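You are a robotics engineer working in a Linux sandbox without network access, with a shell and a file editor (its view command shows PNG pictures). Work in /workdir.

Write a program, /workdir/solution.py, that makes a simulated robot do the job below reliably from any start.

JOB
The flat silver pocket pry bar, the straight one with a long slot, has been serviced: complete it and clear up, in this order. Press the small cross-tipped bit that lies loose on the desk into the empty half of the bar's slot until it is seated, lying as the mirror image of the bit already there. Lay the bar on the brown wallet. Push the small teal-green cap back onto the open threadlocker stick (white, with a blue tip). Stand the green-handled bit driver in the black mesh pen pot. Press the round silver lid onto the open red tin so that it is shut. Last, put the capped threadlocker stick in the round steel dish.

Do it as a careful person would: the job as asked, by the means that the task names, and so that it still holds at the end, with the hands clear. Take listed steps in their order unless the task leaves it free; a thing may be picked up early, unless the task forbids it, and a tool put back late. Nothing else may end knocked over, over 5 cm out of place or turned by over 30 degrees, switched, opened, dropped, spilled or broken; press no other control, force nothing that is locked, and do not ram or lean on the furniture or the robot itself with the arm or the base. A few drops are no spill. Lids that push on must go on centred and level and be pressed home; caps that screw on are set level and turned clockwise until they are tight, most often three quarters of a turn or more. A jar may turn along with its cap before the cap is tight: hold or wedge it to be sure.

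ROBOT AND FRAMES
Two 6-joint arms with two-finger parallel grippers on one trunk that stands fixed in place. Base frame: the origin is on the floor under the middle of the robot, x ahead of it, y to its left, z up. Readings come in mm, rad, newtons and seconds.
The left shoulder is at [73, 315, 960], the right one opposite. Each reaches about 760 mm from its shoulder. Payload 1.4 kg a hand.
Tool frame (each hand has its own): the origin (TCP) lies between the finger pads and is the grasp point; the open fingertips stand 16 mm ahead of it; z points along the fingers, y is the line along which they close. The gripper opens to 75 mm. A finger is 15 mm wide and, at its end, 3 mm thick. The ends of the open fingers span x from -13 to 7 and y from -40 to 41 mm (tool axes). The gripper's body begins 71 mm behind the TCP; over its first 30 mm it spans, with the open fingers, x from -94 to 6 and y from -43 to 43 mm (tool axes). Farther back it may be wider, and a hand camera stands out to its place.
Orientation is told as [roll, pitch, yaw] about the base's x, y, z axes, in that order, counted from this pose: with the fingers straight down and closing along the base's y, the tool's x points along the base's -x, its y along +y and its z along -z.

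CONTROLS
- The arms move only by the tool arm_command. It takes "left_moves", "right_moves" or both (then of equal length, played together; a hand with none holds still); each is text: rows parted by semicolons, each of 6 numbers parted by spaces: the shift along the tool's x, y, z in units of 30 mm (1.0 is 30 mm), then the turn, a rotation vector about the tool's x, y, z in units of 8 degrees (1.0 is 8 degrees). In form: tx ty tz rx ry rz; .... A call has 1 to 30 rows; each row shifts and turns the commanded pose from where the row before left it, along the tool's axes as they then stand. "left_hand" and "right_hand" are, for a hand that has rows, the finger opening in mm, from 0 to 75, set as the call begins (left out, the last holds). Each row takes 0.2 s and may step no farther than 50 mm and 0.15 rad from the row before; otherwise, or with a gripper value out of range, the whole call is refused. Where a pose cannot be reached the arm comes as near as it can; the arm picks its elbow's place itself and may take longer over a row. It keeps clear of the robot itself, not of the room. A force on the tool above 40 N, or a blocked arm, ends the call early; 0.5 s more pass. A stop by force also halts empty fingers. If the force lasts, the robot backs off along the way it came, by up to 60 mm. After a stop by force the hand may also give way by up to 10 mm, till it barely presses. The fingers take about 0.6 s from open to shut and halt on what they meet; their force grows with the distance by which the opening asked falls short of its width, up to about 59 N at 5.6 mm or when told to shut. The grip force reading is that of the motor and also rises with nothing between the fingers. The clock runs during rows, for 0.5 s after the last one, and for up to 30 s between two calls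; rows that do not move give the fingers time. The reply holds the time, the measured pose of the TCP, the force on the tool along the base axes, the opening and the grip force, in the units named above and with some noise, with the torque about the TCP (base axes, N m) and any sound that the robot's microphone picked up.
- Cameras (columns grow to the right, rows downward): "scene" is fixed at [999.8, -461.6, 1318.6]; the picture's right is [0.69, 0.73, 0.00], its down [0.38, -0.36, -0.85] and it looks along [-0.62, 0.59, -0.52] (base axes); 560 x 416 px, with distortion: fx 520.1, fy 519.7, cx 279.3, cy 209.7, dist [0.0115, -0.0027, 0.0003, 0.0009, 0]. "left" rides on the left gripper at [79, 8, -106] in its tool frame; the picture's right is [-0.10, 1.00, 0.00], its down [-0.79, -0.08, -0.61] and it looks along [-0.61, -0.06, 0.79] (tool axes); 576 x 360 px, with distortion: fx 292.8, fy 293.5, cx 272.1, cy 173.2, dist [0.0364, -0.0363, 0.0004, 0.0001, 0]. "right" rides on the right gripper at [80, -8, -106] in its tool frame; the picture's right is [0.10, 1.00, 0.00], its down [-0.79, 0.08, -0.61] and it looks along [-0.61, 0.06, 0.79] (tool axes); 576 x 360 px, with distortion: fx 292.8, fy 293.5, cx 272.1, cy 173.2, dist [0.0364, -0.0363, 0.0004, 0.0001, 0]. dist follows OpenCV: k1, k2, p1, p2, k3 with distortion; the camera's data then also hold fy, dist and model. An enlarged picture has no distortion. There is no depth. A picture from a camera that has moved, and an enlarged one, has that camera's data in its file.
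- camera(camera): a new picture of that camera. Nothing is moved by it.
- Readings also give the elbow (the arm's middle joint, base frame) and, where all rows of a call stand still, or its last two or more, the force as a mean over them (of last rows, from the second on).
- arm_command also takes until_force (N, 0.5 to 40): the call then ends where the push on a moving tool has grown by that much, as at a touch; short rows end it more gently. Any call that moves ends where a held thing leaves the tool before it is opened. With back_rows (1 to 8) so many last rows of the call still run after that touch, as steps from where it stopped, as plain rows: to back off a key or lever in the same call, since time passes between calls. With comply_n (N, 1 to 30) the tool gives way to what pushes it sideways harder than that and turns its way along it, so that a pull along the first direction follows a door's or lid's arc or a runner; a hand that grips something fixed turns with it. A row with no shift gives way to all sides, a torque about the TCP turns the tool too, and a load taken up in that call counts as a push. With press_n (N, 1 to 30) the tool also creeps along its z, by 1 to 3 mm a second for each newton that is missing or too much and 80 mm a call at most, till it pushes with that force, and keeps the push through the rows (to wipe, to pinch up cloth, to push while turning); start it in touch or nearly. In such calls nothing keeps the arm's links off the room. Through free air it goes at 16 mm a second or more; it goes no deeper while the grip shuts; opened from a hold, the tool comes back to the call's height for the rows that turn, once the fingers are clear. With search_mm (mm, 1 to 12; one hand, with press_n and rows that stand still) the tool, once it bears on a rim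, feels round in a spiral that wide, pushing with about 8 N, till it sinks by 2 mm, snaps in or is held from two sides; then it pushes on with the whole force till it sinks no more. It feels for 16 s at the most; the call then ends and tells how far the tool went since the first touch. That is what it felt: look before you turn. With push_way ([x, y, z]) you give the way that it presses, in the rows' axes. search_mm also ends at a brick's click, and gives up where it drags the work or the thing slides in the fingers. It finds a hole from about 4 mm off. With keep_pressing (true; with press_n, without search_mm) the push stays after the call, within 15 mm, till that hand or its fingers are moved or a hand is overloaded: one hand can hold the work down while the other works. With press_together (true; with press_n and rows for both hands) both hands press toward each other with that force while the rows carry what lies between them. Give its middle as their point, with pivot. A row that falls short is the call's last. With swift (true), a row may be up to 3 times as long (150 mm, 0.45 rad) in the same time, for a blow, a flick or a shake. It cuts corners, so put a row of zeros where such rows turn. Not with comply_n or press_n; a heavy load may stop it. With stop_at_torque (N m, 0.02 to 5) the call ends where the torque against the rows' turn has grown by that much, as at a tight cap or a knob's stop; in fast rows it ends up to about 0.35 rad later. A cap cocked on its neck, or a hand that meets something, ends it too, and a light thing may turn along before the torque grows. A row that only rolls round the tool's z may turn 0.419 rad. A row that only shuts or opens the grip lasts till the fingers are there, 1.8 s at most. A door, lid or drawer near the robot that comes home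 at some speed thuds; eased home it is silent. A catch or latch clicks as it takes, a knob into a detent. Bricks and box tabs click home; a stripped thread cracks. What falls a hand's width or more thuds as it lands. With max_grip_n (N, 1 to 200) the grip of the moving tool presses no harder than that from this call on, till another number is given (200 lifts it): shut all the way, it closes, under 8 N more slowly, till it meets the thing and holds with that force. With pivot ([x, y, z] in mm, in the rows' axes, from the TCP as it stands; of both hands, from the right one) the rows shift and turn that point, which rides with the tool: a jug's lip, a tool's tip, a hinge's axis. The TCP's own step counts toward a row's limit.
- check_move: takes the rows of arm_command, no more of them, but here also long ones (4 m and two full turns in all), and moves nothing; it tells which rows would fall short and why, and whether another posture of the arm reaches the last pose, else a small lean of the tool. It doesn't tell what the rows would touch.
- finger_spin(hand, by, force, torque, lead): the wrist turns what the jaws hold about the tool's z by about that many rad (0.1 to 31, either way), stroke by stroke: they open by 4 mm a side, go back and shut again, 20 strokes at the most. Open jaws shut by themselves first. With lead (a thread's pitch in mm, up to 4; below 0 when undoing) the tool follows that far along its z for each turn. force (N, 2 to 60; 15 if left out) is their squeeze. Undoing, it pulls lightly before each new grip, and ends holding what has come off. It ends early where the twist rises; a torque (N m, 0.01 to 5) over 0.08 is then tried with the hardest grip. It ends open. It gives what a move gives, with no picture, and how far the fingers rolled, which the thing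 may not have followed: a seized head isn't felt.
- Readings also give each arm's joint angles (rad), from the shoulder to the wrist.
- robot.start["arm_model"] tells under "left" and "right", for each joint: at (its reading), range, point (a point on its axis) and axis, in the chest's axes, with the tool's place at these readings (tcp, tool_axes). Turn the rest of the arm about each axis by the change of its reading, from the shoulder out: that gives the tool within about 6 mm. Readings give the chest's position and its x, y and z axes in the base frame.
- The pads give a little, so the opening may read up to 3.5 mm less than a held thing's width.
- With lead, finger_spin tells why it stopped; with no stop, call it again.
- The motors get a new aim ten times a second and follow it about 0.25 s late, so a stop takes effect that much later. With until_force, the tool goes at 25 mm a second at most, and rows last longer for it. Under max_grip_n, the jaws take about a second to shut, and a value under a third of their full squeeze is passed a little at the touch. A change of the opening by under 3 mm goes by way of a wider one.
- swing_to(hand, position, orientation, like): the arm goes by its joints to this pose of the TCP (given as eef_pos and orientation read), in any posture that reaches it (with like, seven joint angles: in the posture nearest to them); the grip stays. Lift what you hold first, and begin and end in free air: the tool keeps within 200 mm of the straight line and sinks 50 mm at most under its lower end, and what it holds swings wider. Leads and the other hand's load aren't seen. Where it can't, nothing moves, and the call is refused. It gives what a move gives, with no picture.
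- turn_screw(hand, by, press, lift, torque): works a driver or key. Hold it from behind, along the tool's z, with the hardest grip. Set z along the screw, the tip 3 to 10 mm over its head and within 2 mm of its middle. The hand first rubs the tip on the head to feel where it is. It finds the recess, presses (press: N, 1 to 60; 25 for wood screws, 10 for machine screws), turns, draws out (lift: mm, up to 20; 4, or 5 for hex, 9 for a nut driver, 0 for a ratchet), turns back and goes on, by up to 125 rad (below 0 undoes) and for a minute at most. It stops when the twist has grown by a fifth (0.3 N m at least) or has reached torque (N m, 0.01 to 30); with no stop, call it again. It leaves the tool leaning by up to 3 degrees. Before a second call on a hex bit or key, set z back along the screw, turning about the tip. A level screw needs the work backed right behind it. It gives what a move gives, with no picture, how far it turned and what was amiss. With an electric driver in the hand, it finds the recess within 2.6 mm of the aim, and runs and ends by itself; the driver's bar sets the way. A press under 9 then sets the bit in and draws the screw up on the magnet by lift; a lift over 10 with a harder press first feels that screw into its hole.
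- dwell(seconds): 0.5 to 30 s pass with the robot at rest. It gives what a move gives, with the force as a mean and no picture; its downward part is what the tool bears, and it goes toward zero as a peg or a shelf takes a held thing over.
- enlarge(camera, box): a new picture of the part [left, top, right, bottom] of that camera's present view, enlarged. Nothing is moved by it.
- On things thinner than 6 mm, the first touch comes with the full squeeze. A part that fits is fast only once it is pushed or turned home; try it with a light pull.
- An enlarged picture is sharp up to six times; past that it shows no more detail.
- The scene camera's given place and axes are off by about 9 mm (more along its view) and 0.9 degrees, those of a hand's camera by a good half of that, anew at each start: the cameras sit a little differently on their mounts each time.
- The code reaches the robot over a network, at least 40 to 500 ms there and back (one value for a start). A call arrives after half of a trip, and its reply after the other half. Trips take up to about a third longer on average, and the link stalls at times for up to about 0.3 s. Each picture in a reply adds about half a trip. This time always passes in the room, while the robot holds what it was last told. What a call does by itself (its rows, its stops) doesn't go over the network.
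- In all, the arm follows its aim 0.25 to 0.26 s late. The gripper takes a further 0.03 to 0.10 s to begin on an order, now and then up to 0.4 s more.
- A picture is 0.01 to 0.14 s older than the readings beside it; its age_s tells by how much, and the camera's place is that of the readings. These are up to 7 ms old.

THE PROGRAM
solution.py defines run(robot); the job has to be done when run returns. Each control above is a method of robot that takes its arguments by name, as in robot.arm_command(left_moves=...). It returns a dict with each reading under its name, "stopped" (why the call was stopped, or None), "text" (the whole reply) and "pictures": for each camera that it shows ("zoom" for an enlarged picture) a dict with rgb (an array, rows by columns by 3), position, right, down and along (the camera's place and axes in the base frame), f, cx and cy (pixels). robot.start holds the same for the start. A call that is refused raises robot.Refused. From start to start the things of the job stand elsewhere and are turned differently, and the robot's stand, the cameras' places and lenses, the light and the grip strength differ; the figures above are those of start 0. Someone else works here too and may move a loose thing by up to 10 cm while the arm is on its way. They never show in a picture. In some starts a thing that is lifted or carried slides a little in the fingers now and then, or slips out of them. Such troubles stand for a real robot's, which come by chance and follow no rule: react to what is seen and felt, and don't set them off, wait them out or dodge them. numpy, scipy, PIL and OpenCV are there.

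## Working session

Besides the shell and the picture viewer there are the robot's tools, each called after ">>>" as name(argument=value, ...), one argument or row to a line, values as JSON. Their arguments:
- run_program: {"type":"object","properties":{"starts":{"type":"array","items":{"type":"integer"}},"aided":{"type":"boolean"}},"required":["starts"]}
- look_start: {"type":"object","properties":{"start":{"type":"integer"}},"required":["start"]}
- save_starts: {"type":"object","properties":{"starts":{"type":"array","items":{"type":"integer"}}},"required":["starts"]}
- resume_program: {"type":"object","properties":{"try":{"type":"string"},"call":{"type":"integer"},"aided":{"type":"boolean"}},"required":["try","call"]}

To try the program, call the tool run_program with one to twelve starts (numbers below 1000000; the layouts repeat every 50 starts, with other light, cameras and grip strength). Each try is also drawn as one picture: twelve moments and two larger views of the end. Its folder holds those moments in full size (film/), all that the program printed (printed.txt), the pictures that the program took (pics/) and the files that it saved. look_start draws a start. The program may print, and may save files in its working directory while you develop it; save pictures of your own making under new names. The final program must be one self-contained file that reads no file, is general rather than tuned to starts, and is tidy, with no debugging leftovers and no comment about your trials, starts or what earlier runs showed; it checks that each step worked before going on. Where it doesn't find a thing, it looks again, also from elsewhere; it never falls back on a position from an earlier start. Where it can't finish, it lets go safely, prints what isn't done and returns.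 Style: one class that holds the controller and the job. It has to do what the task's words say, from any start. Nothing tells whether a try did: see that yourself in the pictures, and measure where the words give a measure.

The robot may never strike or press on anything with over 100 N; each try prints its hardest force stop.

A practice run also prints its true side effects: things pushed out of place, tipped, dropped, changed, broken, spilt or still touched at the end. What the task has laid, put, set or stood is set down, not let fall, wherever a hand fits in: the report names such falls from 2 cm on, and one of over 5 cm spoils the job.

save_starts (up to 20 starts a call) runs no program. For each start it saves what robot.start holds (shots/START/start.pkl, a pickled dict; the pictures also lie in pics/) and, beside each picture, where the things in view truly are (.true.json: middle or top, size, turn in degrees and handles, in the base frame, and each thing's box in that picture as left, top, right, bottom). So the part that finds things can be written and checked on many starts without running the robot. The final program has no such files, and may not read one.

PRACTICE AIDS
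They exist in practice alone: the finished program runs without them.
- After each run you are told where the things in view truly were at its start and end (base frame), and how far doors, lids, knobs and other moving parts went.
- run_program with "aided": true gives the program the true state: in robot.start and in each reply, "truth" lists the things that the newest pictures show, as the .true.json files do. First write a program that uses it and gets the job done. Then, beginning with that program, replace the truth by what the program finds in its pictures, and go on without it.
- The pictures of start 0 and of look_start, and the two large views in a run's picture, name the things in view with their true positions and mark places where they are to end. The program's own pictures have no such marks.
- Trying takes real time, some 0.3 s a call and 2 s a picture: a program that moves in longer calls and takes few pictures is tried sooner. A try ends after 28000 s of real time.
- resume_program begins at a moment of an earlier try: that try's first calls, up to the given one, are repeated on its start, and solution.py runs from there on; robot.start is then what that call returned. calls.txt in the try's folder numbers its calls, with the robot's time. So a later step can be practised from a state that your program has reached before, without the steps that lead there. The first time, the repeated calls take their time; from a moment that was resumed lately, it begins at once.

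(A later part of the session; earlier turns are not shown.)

View /workdir/view/m.png

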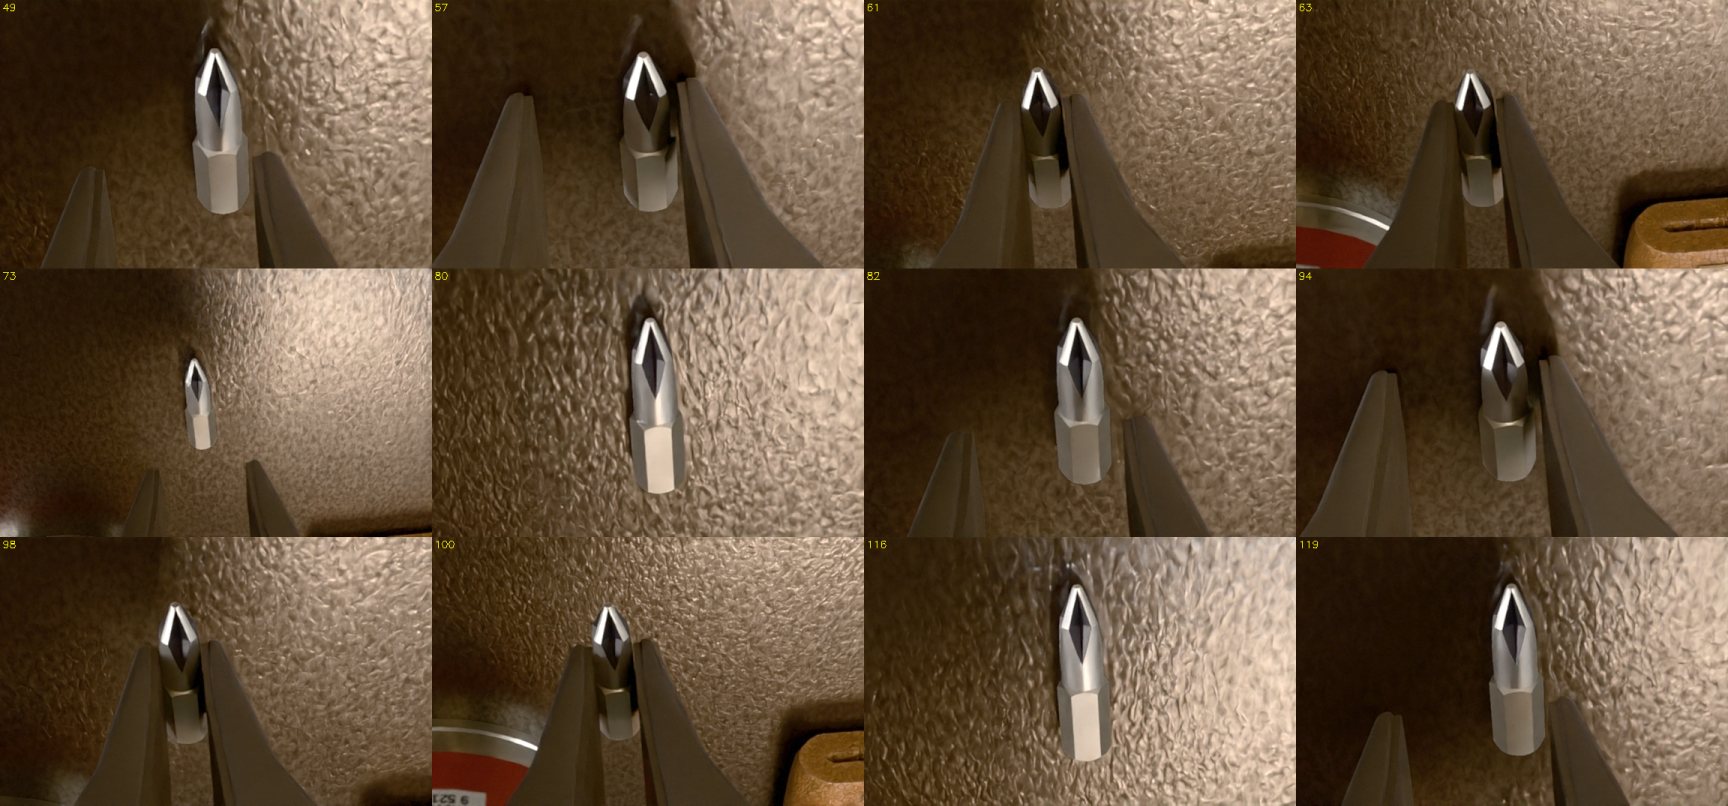

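```bash
cd /workdir; cmp solution.py dev/final_v1.py && echo same; wc -l solution.py; ls runs | tail -15; ls dev/src; wc -l dev/src/*
```

```text
same
1860 solution.py
040_start73
040_start80
040_start86
041_start55
041_start58
042_start40
042_start41
042_start42
042_start43
042_start44
042_start45
042_start46
042_start47
042_start48
042_start49
10_head.py
20_shapes.py
30_model.py
40_see.py
45_find.py
50_move.py
60_look.py
70_handle.py
80_job.py
  211 dev/src/10_head.py
  169 dev/src/20_shapes.py
  259 dev/src/30_model.py
  186 dev/src/40_see.py
   67 dev/src/45_find.py
  220 dev/src/50_move.py
  216 dev/src/60_look.py
  404 dev/src/70_handle.py
  128 dev/src/80_job.py
 1860 total
```

```bash
cd /workdir; cat dev/src/70_handle.py
```

```text
    # ------------------------------------------------------------ handling

    @staticmethod
    def grasps(name):
        """Tool poses in a thing's frame by which it can be picked up, and their costs."""
        grip = GRIPS[name]
        yaws = AROUND if SHAPES[name].radius else [np.pi, 0]
        yaw, spot, tilt, lean = combinations(yaws, range(len(grip.spots)), grip.tilts, grip.leans)
        spot = np.array(grip.spots, float)[spot]
        poses = pointing(yaw, tilt * DEG, lean * DEG)
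        poses[:, :3, 3] = spot[:, :3] - poses[:, :3, :3] @ (FINGERTIP - grip.depth * Z)
        tips = np.vstack([finger(side, grip.opening)[0][:4] for side in (-1, 1)])
        poses[:, 2, 3] += np.maximum(grip.floor - carry(poses, tips)[..., 2].min(1), 0)
        return poses, spot[:, 3] + (tilt ** 2 + 16 * lean ** 2) / grip.ease ** 2

    def taking(self, name, pose):
        """For each hand and grasp, the cost of taking a thing up from this pose or of leaving it there.

        An arm wavers most along its reach, so the fingers had better close across it; they
        also close across the slope of a thing that lies askew. Nothing should bar the camera's sight.
        """
        grip, ignore = GRIPS[name], [name, HOMES.get(name)] if pose[2, 3] > DESK + 2 else [name]
        grasps, costs = self.grasps(name)
        poses, play = pose @ grasps, grip.opening - grip.width
        costs += 100 * abs(poses - grasps)[:, 2, 1] + 4 * (self.clearance(poses, SIGHT, [*ignore, "desk"]) < 4)
        return np.array([costs + self.rate(hand, poses, hand_points(grip.opening), ignore)
                         + 20 / play * abs(np.cos(heading(poses[:, :3, 1]) - heading(pose[:3, 3] - arm.points[0])))
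                         for hand, arm in self.arm.items()])

    def plan(self, name):
        """What to pick up so as to bring a thing home, with which hand and grasp, and the halt at
        which to leave it: the thing, or its mate, may first have to be set in a handier place."""
        grasps, start = self.grasps(name)[0], self.belief()
        mates = {MATES.get(THING[name])} & set(self.anchor)
        goals, goal_costs = self.goals(name)
        kinds, leans = len(grasps) // (len(AROUND) if SHAPES[name].radius else 1), len(GRIPS[name].leans)

        @cache
        def placing(hand, kind, _setting):
            squared = grasps[kind * leans + leans // 2]
            return np.min(goal_costs + self.rate_goals(HANDS[hand], name, squared, goals)) * (1 + (name in SNAPPING))

        def homeward(limit):
            cost, best = self.taking(name, self.pose(name)), (limit, None)
            setting = np.array([self.home(name), *map(self.pose, mates)]).tobytes()
            for hand, grasp in zip(*np.unravel_index(np.argsort(cost, None), cost.shape)):
                if cost[hand, grasp] >= best[0]:
                    break
                total = cost[hand, grasp] + placing(hand, grasp % kinds // leans, setting)
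                best = min(best, (total, (hand, grasp)), key=FIRST)
            return best

        least, choice = homeward(np.inf)
        best = name, choice, None
        for mover in (name, *mates):
            here = self.taking(mover, self.pose(mover))
            for detour, pose in self.halts(mover):
                if detour + here.min() + 2 < least:
                    first = detour + here + self.taking(mover, pose)
                    self.believe(mover, pose)
                    second, onward = homeward(least - first.min()) if first.min() < least else (0, None)
                    self.accept(start)
                    if onward:
                        least, best = first.min() + second, (mover, divmod(first.argmin(), first.shape[1]), pose)
                        if second < 3.5:
                            break
        mover, choice, halt = best
        if choice is None:
            self.forget(name)
            self.forget(HOMES.get(name))
            raise Setback(f"no hand can take the {name} where it belongs")
        return mover, HANDS[choice[0]], self.grasps(mover)[0][choice[1]], halt

    def halts(self, name):
        """Free poses on the desk, between a thing and the others, and the cost of going by them."""
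        start, found = self.pose(name), []
        ways = [(self.pose(other) - start)[:3, 3] * [1, 1, 0] for other in self.anchor if other not in self.holder]
        for far in (30, 70, 120, 190):
            bearings = {round(heading(way) / 0.4): way / norm(way) for way in ways if norm(way) > far}
            for bearing, turn in zip(*combinations(list(bearings), np.arange(-135, 181, 45) * DEG)):
                pose = nudged(start, np.r_[far * bearings[bearing], turn * Z])
                pose[2, 3] = DESK
                if self.clearance(pose[None], hull_points(SHAPES[name]), [name, "desk"])[0] > 25:
                    found.append((2 + far / 200 + abs(turn) / 4, pose))
        return sorted(found, key=FIRST)

    def home(self, name):
        """The pose of a thing's home; a thing that has fallen is turned over where it lies."""
        if name in HOMES:
            return self.pose(HOMES[name])
        return frame((self.taken_at[name] if name in self.holder else self.pose(name))[:3, 3])

    def rate_goals(self, hand, name, grasp, goals):
        home = HOMES.get(name)
        load = carry(inverse(grasp), hull_points(SHAPES[name]))
        poses = self.home(name) @ goals @ grasp
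        ignore = [name] if home in WALLS else [name, home]
        return self.rate(hand, poses, np.vstack([hand_points(GRIPS[name].opening), load]), ignore, GRIPS[name].rise)

    def goals(self, name):
        """Poses in the frame of its home at which a thing may be let go, and their costs."""
        if name == "bit":
            roll = np.arange(-2, 3)
            return SEAT @ turned(X, roll * 4 * DEG, (0, 0, 3.2)), roll ** 2
        if THING[name] == "bar":
            return raised(turned(Z, AROUND), 18), 0.5 * np.sin(AROUND) ** 2
        if name == "driver":
            turn, lean, way = combinations(AROUND, [0, 12 * DEG, 22 * DEG], AROUND[::3])
            upright = turned(Z, turn) @ turned(Y, np.pi / 2) @ frame([0, 0, -11.5])
            leaning = turned(Z, way) @ frame(np.outer(-58 * np.tan(lean), X)) @ turned(Y, lean) @ turned(Z, -way)
            return raised(leaning @ raised(upright, 61), 4), lean
        if name == "capped stick":
            turn, far, way = combinations(AROUND, [0, 18, 36], AROUND[::3])
            places = np.c_[far * np.cos(way), far * np.sin(way), np.full(len(far), 13.5)]
            return frame(places) @ turned(Z, turn), far / 50
        if name == "upturned cap":
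            facing = heading(self.in_parent(name)[1]) - np.pi / 2 if name in self.holder else 0.0
            return turned(Z, AROUND) @ raised(turned(Y, 68 * DEG), 9.3) @ turned(Z, -facing), np.zeros(len(AROUND))
        resting = (TOPPLED | {"cap": frame(-55.6 * Z), "lid": frame(-54.5 * Z)})[name]
        return turned(Z, AROUND) @ inverse(resting), np.zeros(len(AROUND))

    def align(self, hand, pose_of, names, across, height=1.5):
        """Look and correct in turn, until a look leaves nothing to correct."""
        self.settle(hand, pose_of(), 1.5 * across, height)
        for _ in range(3):
            if norm(change_from(self.tool(hand), pose_of())[:3]) > 10:
                raise Setback(f"the {hand} hand is held up")
            for name in names:
                self.look(hand, name)
            if "cap" in names and "stick" in names:
                self.watch(hand, "stick", "cap")
            if not self.settle(hand, pose_of(), across, height):
                return
        if norm(change_from(self.tool(hand), pose_of())[:2]) > 3 * across:
            raise Setback(f"the {hand} arm does not settle")

    def feel_desk(self, hand):
        """Tell the filter that the fingertips touch the desk."""
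        self.visit(hand, self.joints(hand))
        tool, slopes = self.linearise(lambda states: self.tool(hand, None, states), self.state)
        tips = carry(tool, np.vstack([finger(side, self.width(hand))[0][:4] for side in (-1, 1)]))
        tip = tips[tips[:, 2].argmin()]
        fit = self.weigh(self.state, slopes, np.r_[Z, np.cross(tip - tool[:3, 3], Z)][None],
                         DESK - tip[2:], np.array([4.0]))
        if fit.surprise < 16:
            self.accept(fit)

    def pick(self, name, hand, grasp):
        def above(height):
            return raised(self.pose(name) @ grasp, height)

        grip = GRIPS[name]
        top = max(SHAPES[name].top - carry(grasp, FINGERTIP)[0, 2], 0)
        self.use(hand)
        self.grip(hand, grip.opening)
        self.travel(hand, above(top + 14) @ frame(-28 * Z))
        self.look(hand, name)
        self.align(hand, lambda: above(top + 8), [name], min((grip.opening - grip.width) / 7, 2), 3)
        if name == "lid" and self.lid_laid():
            self.align(hand, lambda: above(1.2), [name], 1.6, 1.0)
        elif grip.floor:
            self.align(hand, lambda: above(0), [name], 1.6, 1.6)
        else:
            self.settle(hand, above(3), 1.0)
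            if self.descend(hand, above(0), 8):
                self.feel_desk(hand)
            self.relax(hand)
            self.look(hand, name)
        self.grip(hand, 0, max_grip_n=grip.force)
        if not self.spans(hand, name):
            self.grip(hand, np.clip(self.width(hand) + 14, grip.opening, 75))
            self.doubt(name, SHIFTED)
            raise Setback(f"the {name} was not caught")
        self.take(name, hand)
        self.slide(hand, raised(self.tool(hand), 15), 6)
        if not self.spans(hand, name):
            raise Setback(f"the {name} has slipped out")

    def take(self, name, hand):
        """From now on the thing rides with the tool, between whose fingers it has been centred."""
        pose = inverse(self.tool(hand)) @ self.pose(name)
        if not SHAPES[name].radius:
            side = np.sign(pose[1, 1])
            pose = nudged(pose, np.r_[0, 0, 0, np.cross(pose[:3, 1], side * Y)])
        middle = carry(pose, SHAPES[name].middle)[0]
        self.taken_at[name], self.holder[name] = self.pose(name), hand
        self.believe(name, nudged(pose, -middle[1] * np.eye(6)[1]), TAKEN)

    def spans(self, hand, name):
        """Whether the fingers stand as far apart as a thing is wide."""
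        return -4.5 < self.width(hand) - GRIPS[name].width < 3

    def rake(self, name):
        """Draw a thing that lies too far off toward the arms, with the edges of the fingers.

        They come down behind a flat thing; beside a round one they are laid low, which reaches farther.
        """
        form, steep = SHAPES[name], np.arange(15, 51, 5) * DEG
        opening = 0 if form.radius else min(form.half[0], 55)
        ways = (AROUND, [0], np.array([-62, -52, 52, 62]) * DEG) if form.radius else (AROUND[[6, 18]], steep, [0])
        yaw, tilt, lean, far = combinations(*ways, [25, 40, 55, 70])
        behind = frame([form.half[1] + 12, 0, 2.5 + 6 * abs(lean[0])])
        starts = turned(Z, yaw) @ behind @ pointing(0.0, tilt, lean) @ frame([-7, 0, -16 + 7 * bool(form.radius)])
        pulls = -np.c_[np.cos(yaw), np.sin(yaw), 0 * yaw]
        drawn = self.pose(name) @ frame(far[:, None] * pulls)
        ends = drawn @ frame(12 * pulls) @ starts
        costs = np.array([sum(self.rate(hand, poses, hand_points(opening), [name])
                              for poses in (self.pose(name) @ starts, ends)) / 2 for hand in HANDS])
        costs += tilt + np.minimum(*(norm(drawn[:, :3, 3] - arm.points[0]) for arm in self.arm.values())) / 5
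        gaps = [self.clearance(poses, hull_points(form), [name, "desk"]) for poses in (self.pose(name)[None], drawn)]
        costs[:, np.minimum(*gaps) < 6] = np.inf
        if np.isfinite(costs.min()):
            side, best = divmod(costs.argmin(), len(far))
            hand, stroke = HANDS[side], inverse(self.pose(name)) @ ends[best]
            self.use(hand)
            self.grip(hand, opening)
            self.travel(hand, raised(self.pose(name) @ starts[best], form.top + 35))
            self.look(hand, name)
            self.align(hand, lambda: raised(self.pose(name) @ starts[best], 15), [name], 2.5, 3)
            self.settle(hand, self.pose(name) @ starts[best], 3, 1.2)
            self.slide(hand, self.pose(name) @ stroke, 5)
            self.slide(hand, raised(self.pose(name) @ frame(-6 * pulls[best]) @ stroke, 30), 8)
            self.believe(name, drawn[best])
            self.look(hand, name)

    def fetch(self, name):
        """Pick a thing up with a grasp that suits its home, if need be after setting it elsewhere."""
        for thing in {name, HOMES.get(name)} & {"bar", "upturned bar", "bit", "cap"}:
            if self.taking(thing, self.pose(thing)).min() > 8:
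                self.rake(thing)
        for _ in range(3):
            mover, hand, grasp, halt = self.plan(name)
            self.pick(mover, hand, grasp)
            if halt is None:
                return
            self.put_down(mover, halt)
        raise Setback(f"no grasp of the {name} is of use")

    def hold(self, name):
        """Have a thing, and nothing else, in a hand and know how it sits there; gives the hand."""
        for other in set(self.holder) - {name}:
            self.put_down(other, self.taken_at[other])
        self.need(name, HOMES.get(name))
        if name not in self.holder:
            self.fetch(name)
        hand = self.holder[name]
        self.doubt(name, SLID)
        if not self.measure(hand, name):
            self.put_down(name, self.taken_at[name])
            raise Setback(f"the {name} sits badly in the hand")
        return hand

    def hover(self, name):
        """Carry a held thing above its home; gives the goal."""
        hand, (goals, costs) = self.holder[name], self.goals(name)
        costs = costs + self.rate_goals(hand, name, inverse(self.in_parent(name)), goals)
        if np.isinf(costs.min()):
            self.put_down(name, self.taken_at[name])
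            raise Setback(f"the {name} cannot be taken further as it is held")
        self.use(hand)
        self.travel(hand, self.tool_for(name, goals[costs.argmin()], GRIPS[name].rise))
        self.doubt(name, SLID)
        self.look(hand, name)
        return goals[costs.argmin()]

    def bring(self, name):
        """Fetch a thing, carry it above its home and measure both; gives the hand and the goal."""
        hand, goal = self.hold(name), self.hover(name)
        self.look(hand, HOMES[name])
        return hand, goal

    def tool_for(self, name, goal, height=0.0):
        """The tool's pose that holds a thing this high above its goal."""
        return raised(self.home(name) @ goal @ inverse(self.in_parent(name)), height)

    def release(self, name, opening, rise):
        """Let go of a thing and take the fingers away from it."""
        hand, pose = self.holder[name], self.pose(name)
        self.relax(hand)
        del self.holder[name]
        self.believe(name, pose, TAKEN)
        self.grip(hand, opening)
        self.slide(hand, raised(self.tool(hand), rise), 8)

    def set_down(self, name, pose, rise):
        """Lower a held thing until it is borne, with the tool about at this pose, and let go."""
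        hand = self.holder[name]
        self.settle(hand, raised(pose, 5), 2, 2)
        self.descend(hand, pose, 8)
        self.release(name, GRIPS[name].opening, rise)

    def put_down(self, name, place):
        """Set a held thing down on the desk."""
        hand = self.holder[name]
        self.use(hand)
        self.travel(hand, raised(place @ inverse(self.in_parent(name)), 35))
        self.doubt(name, SLID)
        self.measure(hand, name)
        self.set_down(name, place @ inverse(self.in_parent(name)), SHAPES[name].top + 25)
        self.believe(name, place)
        self.look(hand, name)

    def turn_over(self, name):
        """Stand a fallen thing up, or lay an upturned cap on its side, and see how it comes to rest."""
        self.hold(name)
        goal, place = self.hover(name), self.home(name)
        self.set_down(name, self.tool_for(name, goal), SHAPES[THING[name]].top + 10)
        self.forget(name)
        self.confirm(THING[name], place)

    def offset(self, name):
        """Where a thing is, seen from its home."""
        return (inverse(self.home(name)) @ self.pose(name))[:3, 3]

    # ------------------------------------------------------------ joining

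    def line_up(self, name, *heights):
        """Bring a thing close above its home, in two stages; gives the hand and the goal."""
        hand, goal = self.bring(name)
        for height, across in zip(heights, (1.2, 0.8)):
            self.align(hand, lambda: self.tool_for(name, goal, height), [name, HOMES[name]], across, 1.2)
        return hand, goal

    def push_home(self, hand, name, goal, proud):
        """Press on a thing that stands proud of its goal until it snaps home; if it sits badly, rub it over."""
        axes = self.tool(hand)[:3, :3]
        edge = FINGERTIP - 5.6 * np.clip(6 * axes[2, 0], -1, 1) * X
        self.believe(name, self.home(name) @ raised(goal, proud), PLACED)
        for count, spot in enumerate(np.array(PRESS_SPOTS[name])):
            if count or name != "bit":
                self.grip(hand, 40)
                self.look(hand, HOMES[name])
                self.measure(hand, name)
            pose, seat = (frame(carry(where, spot)[0] - axes @ edge, axes)
                          for where in (self.pose(name), self.home(name) @ goal))
            self.touch(hand, pose)
            if not self.snapped and norm((seat - pose)[:2, 3]) > 1.5:
                seat[2, 3] = self.tool(hand)[2, 3] - 1
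                self.settle(hand, seat, 0.9, 3)
            self.press(hand, seat, 24)
            self.slide(hand, raised(self.tool(hand), 25), 8)
            if self.snapped:
                return
            self.doubt(name, PLACED)
        if name == "bit" and self.offset(name)[0] < 19:
            self.sink_bit()
        raise Setback(f"the {name} did not snap home")

    def sink_bit(self):
        """A bit that lies too far forward has dipped through the slot, and stays there when the bar is set aside."""
        pose = self.pose("bit")
        self.believe("bit", frame([*pose[:2, 3], DESK], spin(heading(pose[:3, 0]) * Z)))

    def touch(self, hand, pose):
        """Come down on something with the shut fingertips; whether they met it."""
        self.grip(hand, 0)
        self.travel(hand, raised(pose, 12))
        self.settle(hand, raised(pose, 4), 0.9)
        return self.descend(hand, pose, 8)

    def over_tin(self):
        """Bring the better hand steeply above the tin and measure the tin.

        Gives the hand, and the pose that puts the fingertips in the hollow of the lid.
        """
        yaw, tilt = combinations(AROUND, np.arange(0, 41, 5) * DEG)
        poses = raised(pointing(yaw, tilt) @ frame(-FINGERTIP), 56 + 5.6 * np.sin(tilt))
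        costs = np.array([self.rate(hand, self.pose("tin") @ poses, hand_points(0), ["tin", "lid"], 30) + 6 * tilt
                          + norm(change_from(self.tool(hand), self.pose("tin") @ poses)[:, 3:]) + arm.parked
                          for hand, arm in self.arm.items()])
        if np.isinf(costs.min()):
            raise Setback("no hand reaches the tin")
        side, best = divmod(costs.argmin(), len(poses))
        hand = HANDS[side]
        self.use(hand)
        self.grip(hand, 75)
        self.travel(hand, raised(self.pose("tin") @ poses[best], 30))
        self.look(hand, "tin")
        return hand, self.pose("tin") @ poses[best]

    def lid_laid(self):
        return "lid" in self.anchor and "lid" not in self.holder and self.pose("lid")[2, 3] > DESK + 30

    def lid_cocked(self, hand):
        """Measure the lid on the tin. Off the middle it is cocked, and its edge is easily taken for the rim."""
        spots = [(0, 0), *((far, way) for far in (3, 6, 11) for way in AROUND[::3])]
        guesses = [("lid", self.pose("tin") @ turned(Z, way) @ frame([far, 0, 54.5]) @ turned(-Y, min(far, 6) * 0.025))
                   for far, way in spots]
        self.believe(*guesses[0], PLACED)
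        if not self.choose(self.picture(hand, "lid"), guesses, PLACED * [0.6, 0.6, 0.3, 0.6, 0.6, 0.1])[0]:
            self.believe(*guesses[0], PLACED)
        return norm(self.offset("lid")[:2]) > 3.5 or norm(self.pose("lid")[:2, 2]) > 3.5 * DEG

    def press_lid(self):
        """Press the lid that lies on the tin, unless it is cocked."""
        self.need("tin")
        hand, pose = self.over_tin()
        if not self.lid_cocked(hand):
            if not self.touch(hand, pose):
                self.forget("lid")
                raise Setback("the lid does not lie on the tin")
            self.press(hand, pose, 36)
            self.slide(hand, raised(self.tool(hand), 25), 8)
```

```bash
cd /workdir; cat dev/src/60_look.py dev/src/80_job.py; cat runs/042_start46/printed.txt; ls runs/042_start46; cat dev/stub.py
```

```text
    # ------------------------------------------------------------ looking

    def picture(self, hand, name=None, camera=None, whole=False):
        """A view, as a rule from the hand's own camera: all of it, or enlarged on a thing."""
        camera = camera or hand
        if name is None:
            return self.as_view(hand, camera, self.call("camera", camera=camera)["pictures"][camera])
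        lens = self.lens[camera]
        here = SimpleNamespace(hand=hand, camera=camera, joints=self.joints(hand), width=self.width(hand))
        seen, slopes = self.seen_pose(name, here, self.state)
        form = self.shape_of(name, here)
        points = carry(seen, form.points if whole else form.focus)
        margin = 6 + 2 * np.sqrt(np.trace((slopes @ self.cover @ slopes.T)[:2, :2]))
        pixels = np.vstack([project(lens, points + [side, side, 0]) for side in (-margin, margin)])
        low, high = np.clip([pixels.min(0), pixels.max(0)], 0, lens.size)
        size = lens.size * np.clip(((high - low) / lens.size).max(), 1 / 6, 1)
        low = np.clip((low + high - size) / 2, 0, lens.size - size)
        box = [round(value) for value in np.r_[low, low + size]]
        return self.as_view(hand, camera, self.call("enlarge", camera=camera, box=box)["pictures"]["zoom"])

    @staticmethod
    def merit(fit, share=0.0):
        """How good a fit is; 0 if it does not convince, or covers less than this share of the outline."""
        if not fit or fit.share < share or fit.surprise > 30:
            return 0
        return (fit.score + fit.quality) * (fit.score > (0.3 if fit.expected else 0.42) and fit.quality > 0.3)

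    def track(self, name, view):
        """Fit a thing to a view, and take the result if it convinces."""
        fit = self.match(name, view)
        if self.merit(fit, 0.45):
            self.accept(fit)
        return self.merit(fit, 0.45) > 0

    def measure(self, hand, name, camera=None):
        """Measure a thing in an enlarged picture; if it fits badly, it may have shifted.

        What the hand's camera cannot see is left to the scene camera.
        """
        view, before = self.picture(hand, name, camera), self.belief()
        fit = self.match(name, view)
        if fit is None and camera is None and name not in self.holder:
            return self.measure(hand, name, "scene")
        if self.merit(fit) < 1.35:
            self.doubt(name, 3 * SLID if name in self.holder else SHIFTED)
            shifted = self.match(name, view)
            if self.merit(shifted) > max(self.merit(fit) + 0.1, SHAPES[name].sure):
                fit = shifted
        self.accept(fit if self.merit(fit) else before)
        return self.merit(fit) > 0

    def look(self, hand, name, camera=None):
        """Measure a thing that has to be about where it is believed to be."""
        if not self.measure(hand, name, camera):
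            if name not in self.holder:
                self.forget(name)
            raise Setback(f"the {name} is not where it was")

    def watch(self, hand, *names):
        """Measure things that are close together from the scene camera, as far as it shows them."""
        view = self.picture(hand, names[0], "scene")
        return all([self.track(name, view) for name in names])

    def lift(self, hand):
        """Raise a hand by its shoulder until it is above all that may stand on the desk."""
        route = self.joints(hand) - np.outer(np.arange(0, 0.5, 0.02), np.eye(6)[1])
        route = route[route[:, 1] > self.arm[hand].limits[1, 0]]
        low = np.sum(carry(self.tool(hand, route), self.body(hand))[..., 2].min(1) < HIGH)
        if low:
            self.follow(hand, route[:low + 1][-1:], 25)

    def park(self, hand):
        """Lift a hand and swing it out to its own side."""
        arm = self.arm[hand]
        if not arm.parked:
            swing = arm.at[0] + arm.axes[0, 2] * (0.6 * arm.side - heading(arm.tool[:3, 3] - arm.points[0]))
            self.lift(hand)
            self.travel(hand, self.tool(hand, np.r_[swing, arm.at[1] - 0.2, arm.at[2:]]))
            arm.parked = True

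    def use(self, hand):
        self.park(HANDS[hand == "left"])

    def overlook(self, place, aside=0.0):
        """Bring the better placed camera to look down on a place, past what its hand holds."""
        best = np.inf, None, None
        for hand, arm in self.arm.items():
            target = np.r_[place[:2], DESK]
            gazes = np.array([[-0.45, 0.38, 0.81], [-0.45, -0.38, 0.81]] if self.held(hand) else [[-0.37, 0, 0.93]])
            yaw, tilt, far, gaze = combinations(np.arange(-90, 91, 15) * DEG, np.arange(-20, 51, 5) * DEG,
                                                [1, 1.15, 1.3, 1.5, 1.75, 2], range(len(gazes)))
            axes = pointing(heading(target - arm.points[0]) + yaw, tilt)[:, :3, :3]
            camera = target - 290 * far[:, None] * (axes @ gazes[gaze, :, None])[..., 0]
            poses = frame(camera - axes @ arm.mount[:3, 3], axes)
            cost = self.rate(hand, poses, self.body(hand), rise=0) + abs(yaw - aside) + 2 * abs(tilt) + 2 * far
            cost += norm(target - arm.points[0]) / 400 + 0.2 * arm.parked
            cost[carry(poses, self.body(hand))[..., 2].min(1) < HIGH] = np.inf
            best = min(best, (cost.min(), hand, poses[cost.argmin()]), key=FIRST)
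        _, hand, pose = best
        if hand is None:
            raise Setback("a place on the desk is out of sight")
        self.use(hand)
        self.lift(hand)
        self.travel(hand, pose)
        return hand

    def survey(self, swing=0.0):
        """Pictures of the whole desk, from the hands that are empty."""
        views = []
        for hand in (hand for hand in HANDS if not self.held(hand)):
            self.use(hand)
            self.lift(hand)
            for posture in SURVEY[hand]:
                self.follow(hand, [posture + swing * np.eye(6)[0]], 38)
                if self.width(hand) > 70:
                    self.track("fingers", self.picture(hand, "fingers"))
                if self.width(hand) > 1:
                    self.grip(hand, 0)
                views.append(self.picture(hand))
        return views

    def choose(self, view, guesses, spread):
        """Fit each guess, a name and a pose, to a view, and take the best if it is sure.

        Gives the name that was taken, if any, and whether any guess fitted at all.
        """
        fits = []
        for name, pose in guesses:
            self.believe(name, pose, spread)
            fit = self.match(name, view)
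            fits.append((self.merit(fit, 0.4), name, fit))
            del self.anchor[name]
        merit, name, fit = max(fits, key=FIRST)
        if merit > SHAPES[name].sure:
            self.accept(fit)
        return name if name in self.anchor else None, merit > 0

    def confirm(self, name, pose):
        """Check a sighting from close by, if in doubt from other sides too, and which way it lies."""
        kinds = [name, "upturned bar"] if name == "bar" and name in self.taken_at else [name]
        turns = (0, np.pi) if name in ("bar", "bit", "driver") else (0,)
        guesses = [(kind, pose @ turned(Z, turn)) for kind in kinds for turn in turns]
        if name == "cap":
            guesses += [(FALLEN[name], pose @ turned(Z, turn)) for turn in AROUND]
        for aside in (0.0, 0.9, -0.9):
            hand = self.overlook(pose[:3, 3], aside)
            self.believe(name, pose)
            view = self.picture(hand, name, whole=True)
            kind, fitted = self.choose(view, guesses, LYING)
            if kind or not fitted:
                break
        if kind == "cap" and kind in self.taken_at and self.gapes(view):
            self.believe("upturned cap", self.pose(kind), LYING / 3)
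            self.forget(kind)
        return bool(kind)

    def gapes(self, view):
        """Whether the standing cap shows its hollow, which is darker than its rim."""
        seen = inverse(self.eye(view)) @ self.pose("cap")
        rings = project(view, carry(seen, np.array([ring(radius, 24) for radius in (4, 8, 8.5, 9, 9.5, 10)])))
        inside, *rim = np.median(sample(view.tones[..., 1], rings), 1)
        return inside < 0.8 * max(rim)

    def outlooks(self, name):
        """Ever wider sets of views in which to search for a thing."""
        if name in self.last_seen:
            yield [self.picture(self.overlook(self.last_seen[name], aside)) for aside in (-0.8, 0.8)]
        for swing in (0.0, 0.25, -0.25):
            yield self.survey(swing)

    def search(self, name, outlooks):
        """Find a thing, upright or fallen over, in one of these sets of views."""
        kinds = {name, FALLEN.get(name)} & set(MARKS | LATER_MARKS)
        for views in outlooks:
            found = [(score, kind, pose) for kind in kinds for score, pose in islice(self.sightings(kind, views), 3)]
            if any(self.confirm(kind, pose) for _, kind, pose in sorted(found, key=FIRST, reverse=True)[:4]):
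                return True
        return False

    def locate(self, name):
        """Know where a thing is; gives its name as it lies."""
        kinds = {kind for kind in SHAPES if name in (kind, THING[kind])}
        if not (kinds & set(self.anchor) or self.search(name, self.outlooks(name))):
            raise Setback(f"the {name} is nowhere to be seen")
        return min(kinds & set(self.anchor))

    def need(self, *names):
        """Know where these things are, and have them the right way up."""
        for name in filter(None, names):
            turns = 4 * (name in FALLEN)
            while (kind := self.locate(name)) != name:
                if not turns:
                    raise Setback(f"the {name} cannot be set right")
                self.turn_over(kind)
                turns -= 1

    def find_all(self):
        """Survey the desk. The bar, the bit and whatever is in doubt are checked from close by."""
        for hand in HANDS:
            self.lift(hand)
        views = self.survey()
        self.calibrate(views)
        for name in MARKS:
            for _, pose in islice(self.sightings(name, views), name not in ("bar", "bit")):
                self.believe(name, pose)
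                if sum(self.track(name, view) for view in views) < 2:
                    self.forget(name)
        for name in MARKS:
            if name in self.anchor:
                self.doubt(name, SHIFTED / 2)
            else:
                self.search(name, [views])
        for name in ("wallet", "tin", "dish", "pot"):
            if name in self.anchor:
                self.watch("left", name)

    # ------------------------------------------------------------ the job

    def seat_bit(self):
        if not self.snapped:
            hand, goal = self.line_up("bit", 13, 8.8)
            self.release("bit", 12, 20)
            self.push_home(hand, "bit", goal, 4.5)
        self.forget("bit")

    def lay_bar(self):
        bar = self.locate("bar")
        hand, goal = self.bring(bar)
        self.set_down(bar, self.tool_for(bar, goal), 40)
        self.look(hand, bar)
        self.look(hand, "wallet")
        if norm(self.offset(bar) - 18 * Z) > 25:
            raise Setback("the bar does not lie on the wallet")

    def cap_stick(self):
        if not self.snapped:
            hand, goal = self.line_up("cap", 22, 15.5)
            pose = self.tool_for("cap", goal)
            self.descend(hand, pose, 3)
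            if self.sunk(hand, pose) > -8.5:
                self.press(hand, pose, 24)
            if not self.snapped and self.sunk(hand, pose) < -4:
                raise Setback("the cap caught on the stick's tip")
            self.release("cap", 38, 45)
            if not self.snapped:
                self.push_home(hand, "cap", goal, 2)
        self.forget("cap")
        self.believe("capped stick", self.pose("stick"), LYING / 2)
        self.forget("stick")

    def stand_driver(self):
        """The hand's own camera loses sight of the pot, so the scene camera keeps an eye on it."""
        hand = self.hold("driver")
        self.look(self.overlook(self.pose("pot")[:3, 3]), "pot")
        watched = self.measure(hand, "pot", "scene")
        goal = self.hover("driver")
        if watched:
            self.look(hand, "pot", "scene")
            self.measure(hand, "driver", "scene")
        self.set_down("driver", self.tool_for("driver", goal), 50)
        self.check_inside(hand, "driver", "green")

    def shut_tin(self):
        """A lid that lies on the tin and will not go in is taken off and laid on again."""
        if not self.snapped and self.lid_laid():
            self.press_lid()
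        if not self.snapped:
            self.line_up("lid", 12, 4.5)
            self.release("lid", 75, 25)
            self.press_lid()
        if not self.snapped:
            raise Setback("the lid did not snap home")
        self.forget("lid")

    def put_stick(self):
        hand, goal = self.bring("capped stick")
        self.set_down("capped stick", self.tool_for("capped stick", goal), 55)
        self.check_inside(hand, "capped stick", "teal")

    def check_inside(self, hand, name, colour):
        """A thing's colour has to show in its home, or else the thing must be nowhere outside."""
        home, shown = HOMES[name], 0
        self.forget(name)
        self.park(hand)
        if self.measure(hand, home, "scene"):
            view = self.picture(hand, camera="scene")
            room = lathe(*((SHAPES[home].radius, z) for z in (25, 110)))
            room = carry(inverse(self.eye(view)) @ self.pose(home), room)
            mask = cv2.fillConvexPoly(np.zeros_like(view.free), cv2.convexHull(np.int32(project(view, room))), 1)
            shown = np.sum(mask * view.cues[colour]) * (room[:, 2].mean() / view.f) ** 2
        if shown < 120 and self.search(name, islice(self.outlooks(name), 2)):
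            raise Setback(f"the {name} is not in the {home}")

    def take_stock(self):
        """Notice what has slipped out of the fingers."""
        for name, hand in list(self.holder.items()):
            if not self.spans(hand, name):
                self.forget(name)

    def recover(self):
        """After a setback: let go of what has snapped home, and get the hands out of the way."""
        self.take_stock()
        for hand in HANDS:
            for name in self.held(hand):
                if self.snapped and name in SNAPPING:
                    self.release(name, GRIPS[name].opening, 5)
            if not self.arm[hand].parked:
                self.mishaps.append((hand, self.tool(hand)))
                self.slide(hand, raised(self.tool(hand), 20), 8)
                self.lift(hand)

    def attempt(self, step):
        self.snapped, self.mishaps = False, []
        for _ in range(12):
            try:
                step()
                return True
            except (Setback, self.robot.Refused) as setback:
                print(setback)
                with suppress(Setback):
                    self.recover()
                self.take_stock()
        return False

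    def work(self):
        steps = {"press the bit into the bar": self.seat_bit, "lay the bar on the wallet": self.lay_bar,
                 "cap the stick": self.cap_stick, "stand the driver in the pot": self.stand_driver,
                 "shut the tin": self.shut_tin, "put the stick in the dish": self.put_stick}
        self.attempt(self.find_all)
        for words, step in list(steps.items()):
            if not self.attempt(step):
                break
            del steps[words]
        for name in list(self.holder):
            with suppress(Setback):
                self.put_down(name, self.taken_at[name])
        for hand in HANDS:
            with suppress(Setback):
                self.park(hand)
        print("Not done: " + "; ".join(steps) if steps else "All done.")


def run(robot):
    Job(robot).work()
the bit sits badly in the hand
the bit sits badly in the hand
the bit sits badly in the hand
the bit is not where it was
the bit sits badly in the hand
the bit sits badly in the hand
the bit sits badly in the hand
the bit sits badly in the hand
the bit did not snap home
the bit sits badly in the hand
the bit is not where it was
the bit is nowhere to be seen
Not done: press the bit into the bar; lay the bar on the wallet; cap the stick; stand the driver in the pot; shut the tin; put the stick in the dish
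calls.txt
film
film.png
pics
printed.txt
solution.py
import sys; sys.path.insert(0,'/workdir/dev')
from devjob import *
run=runner(lambda d:d.work())
```

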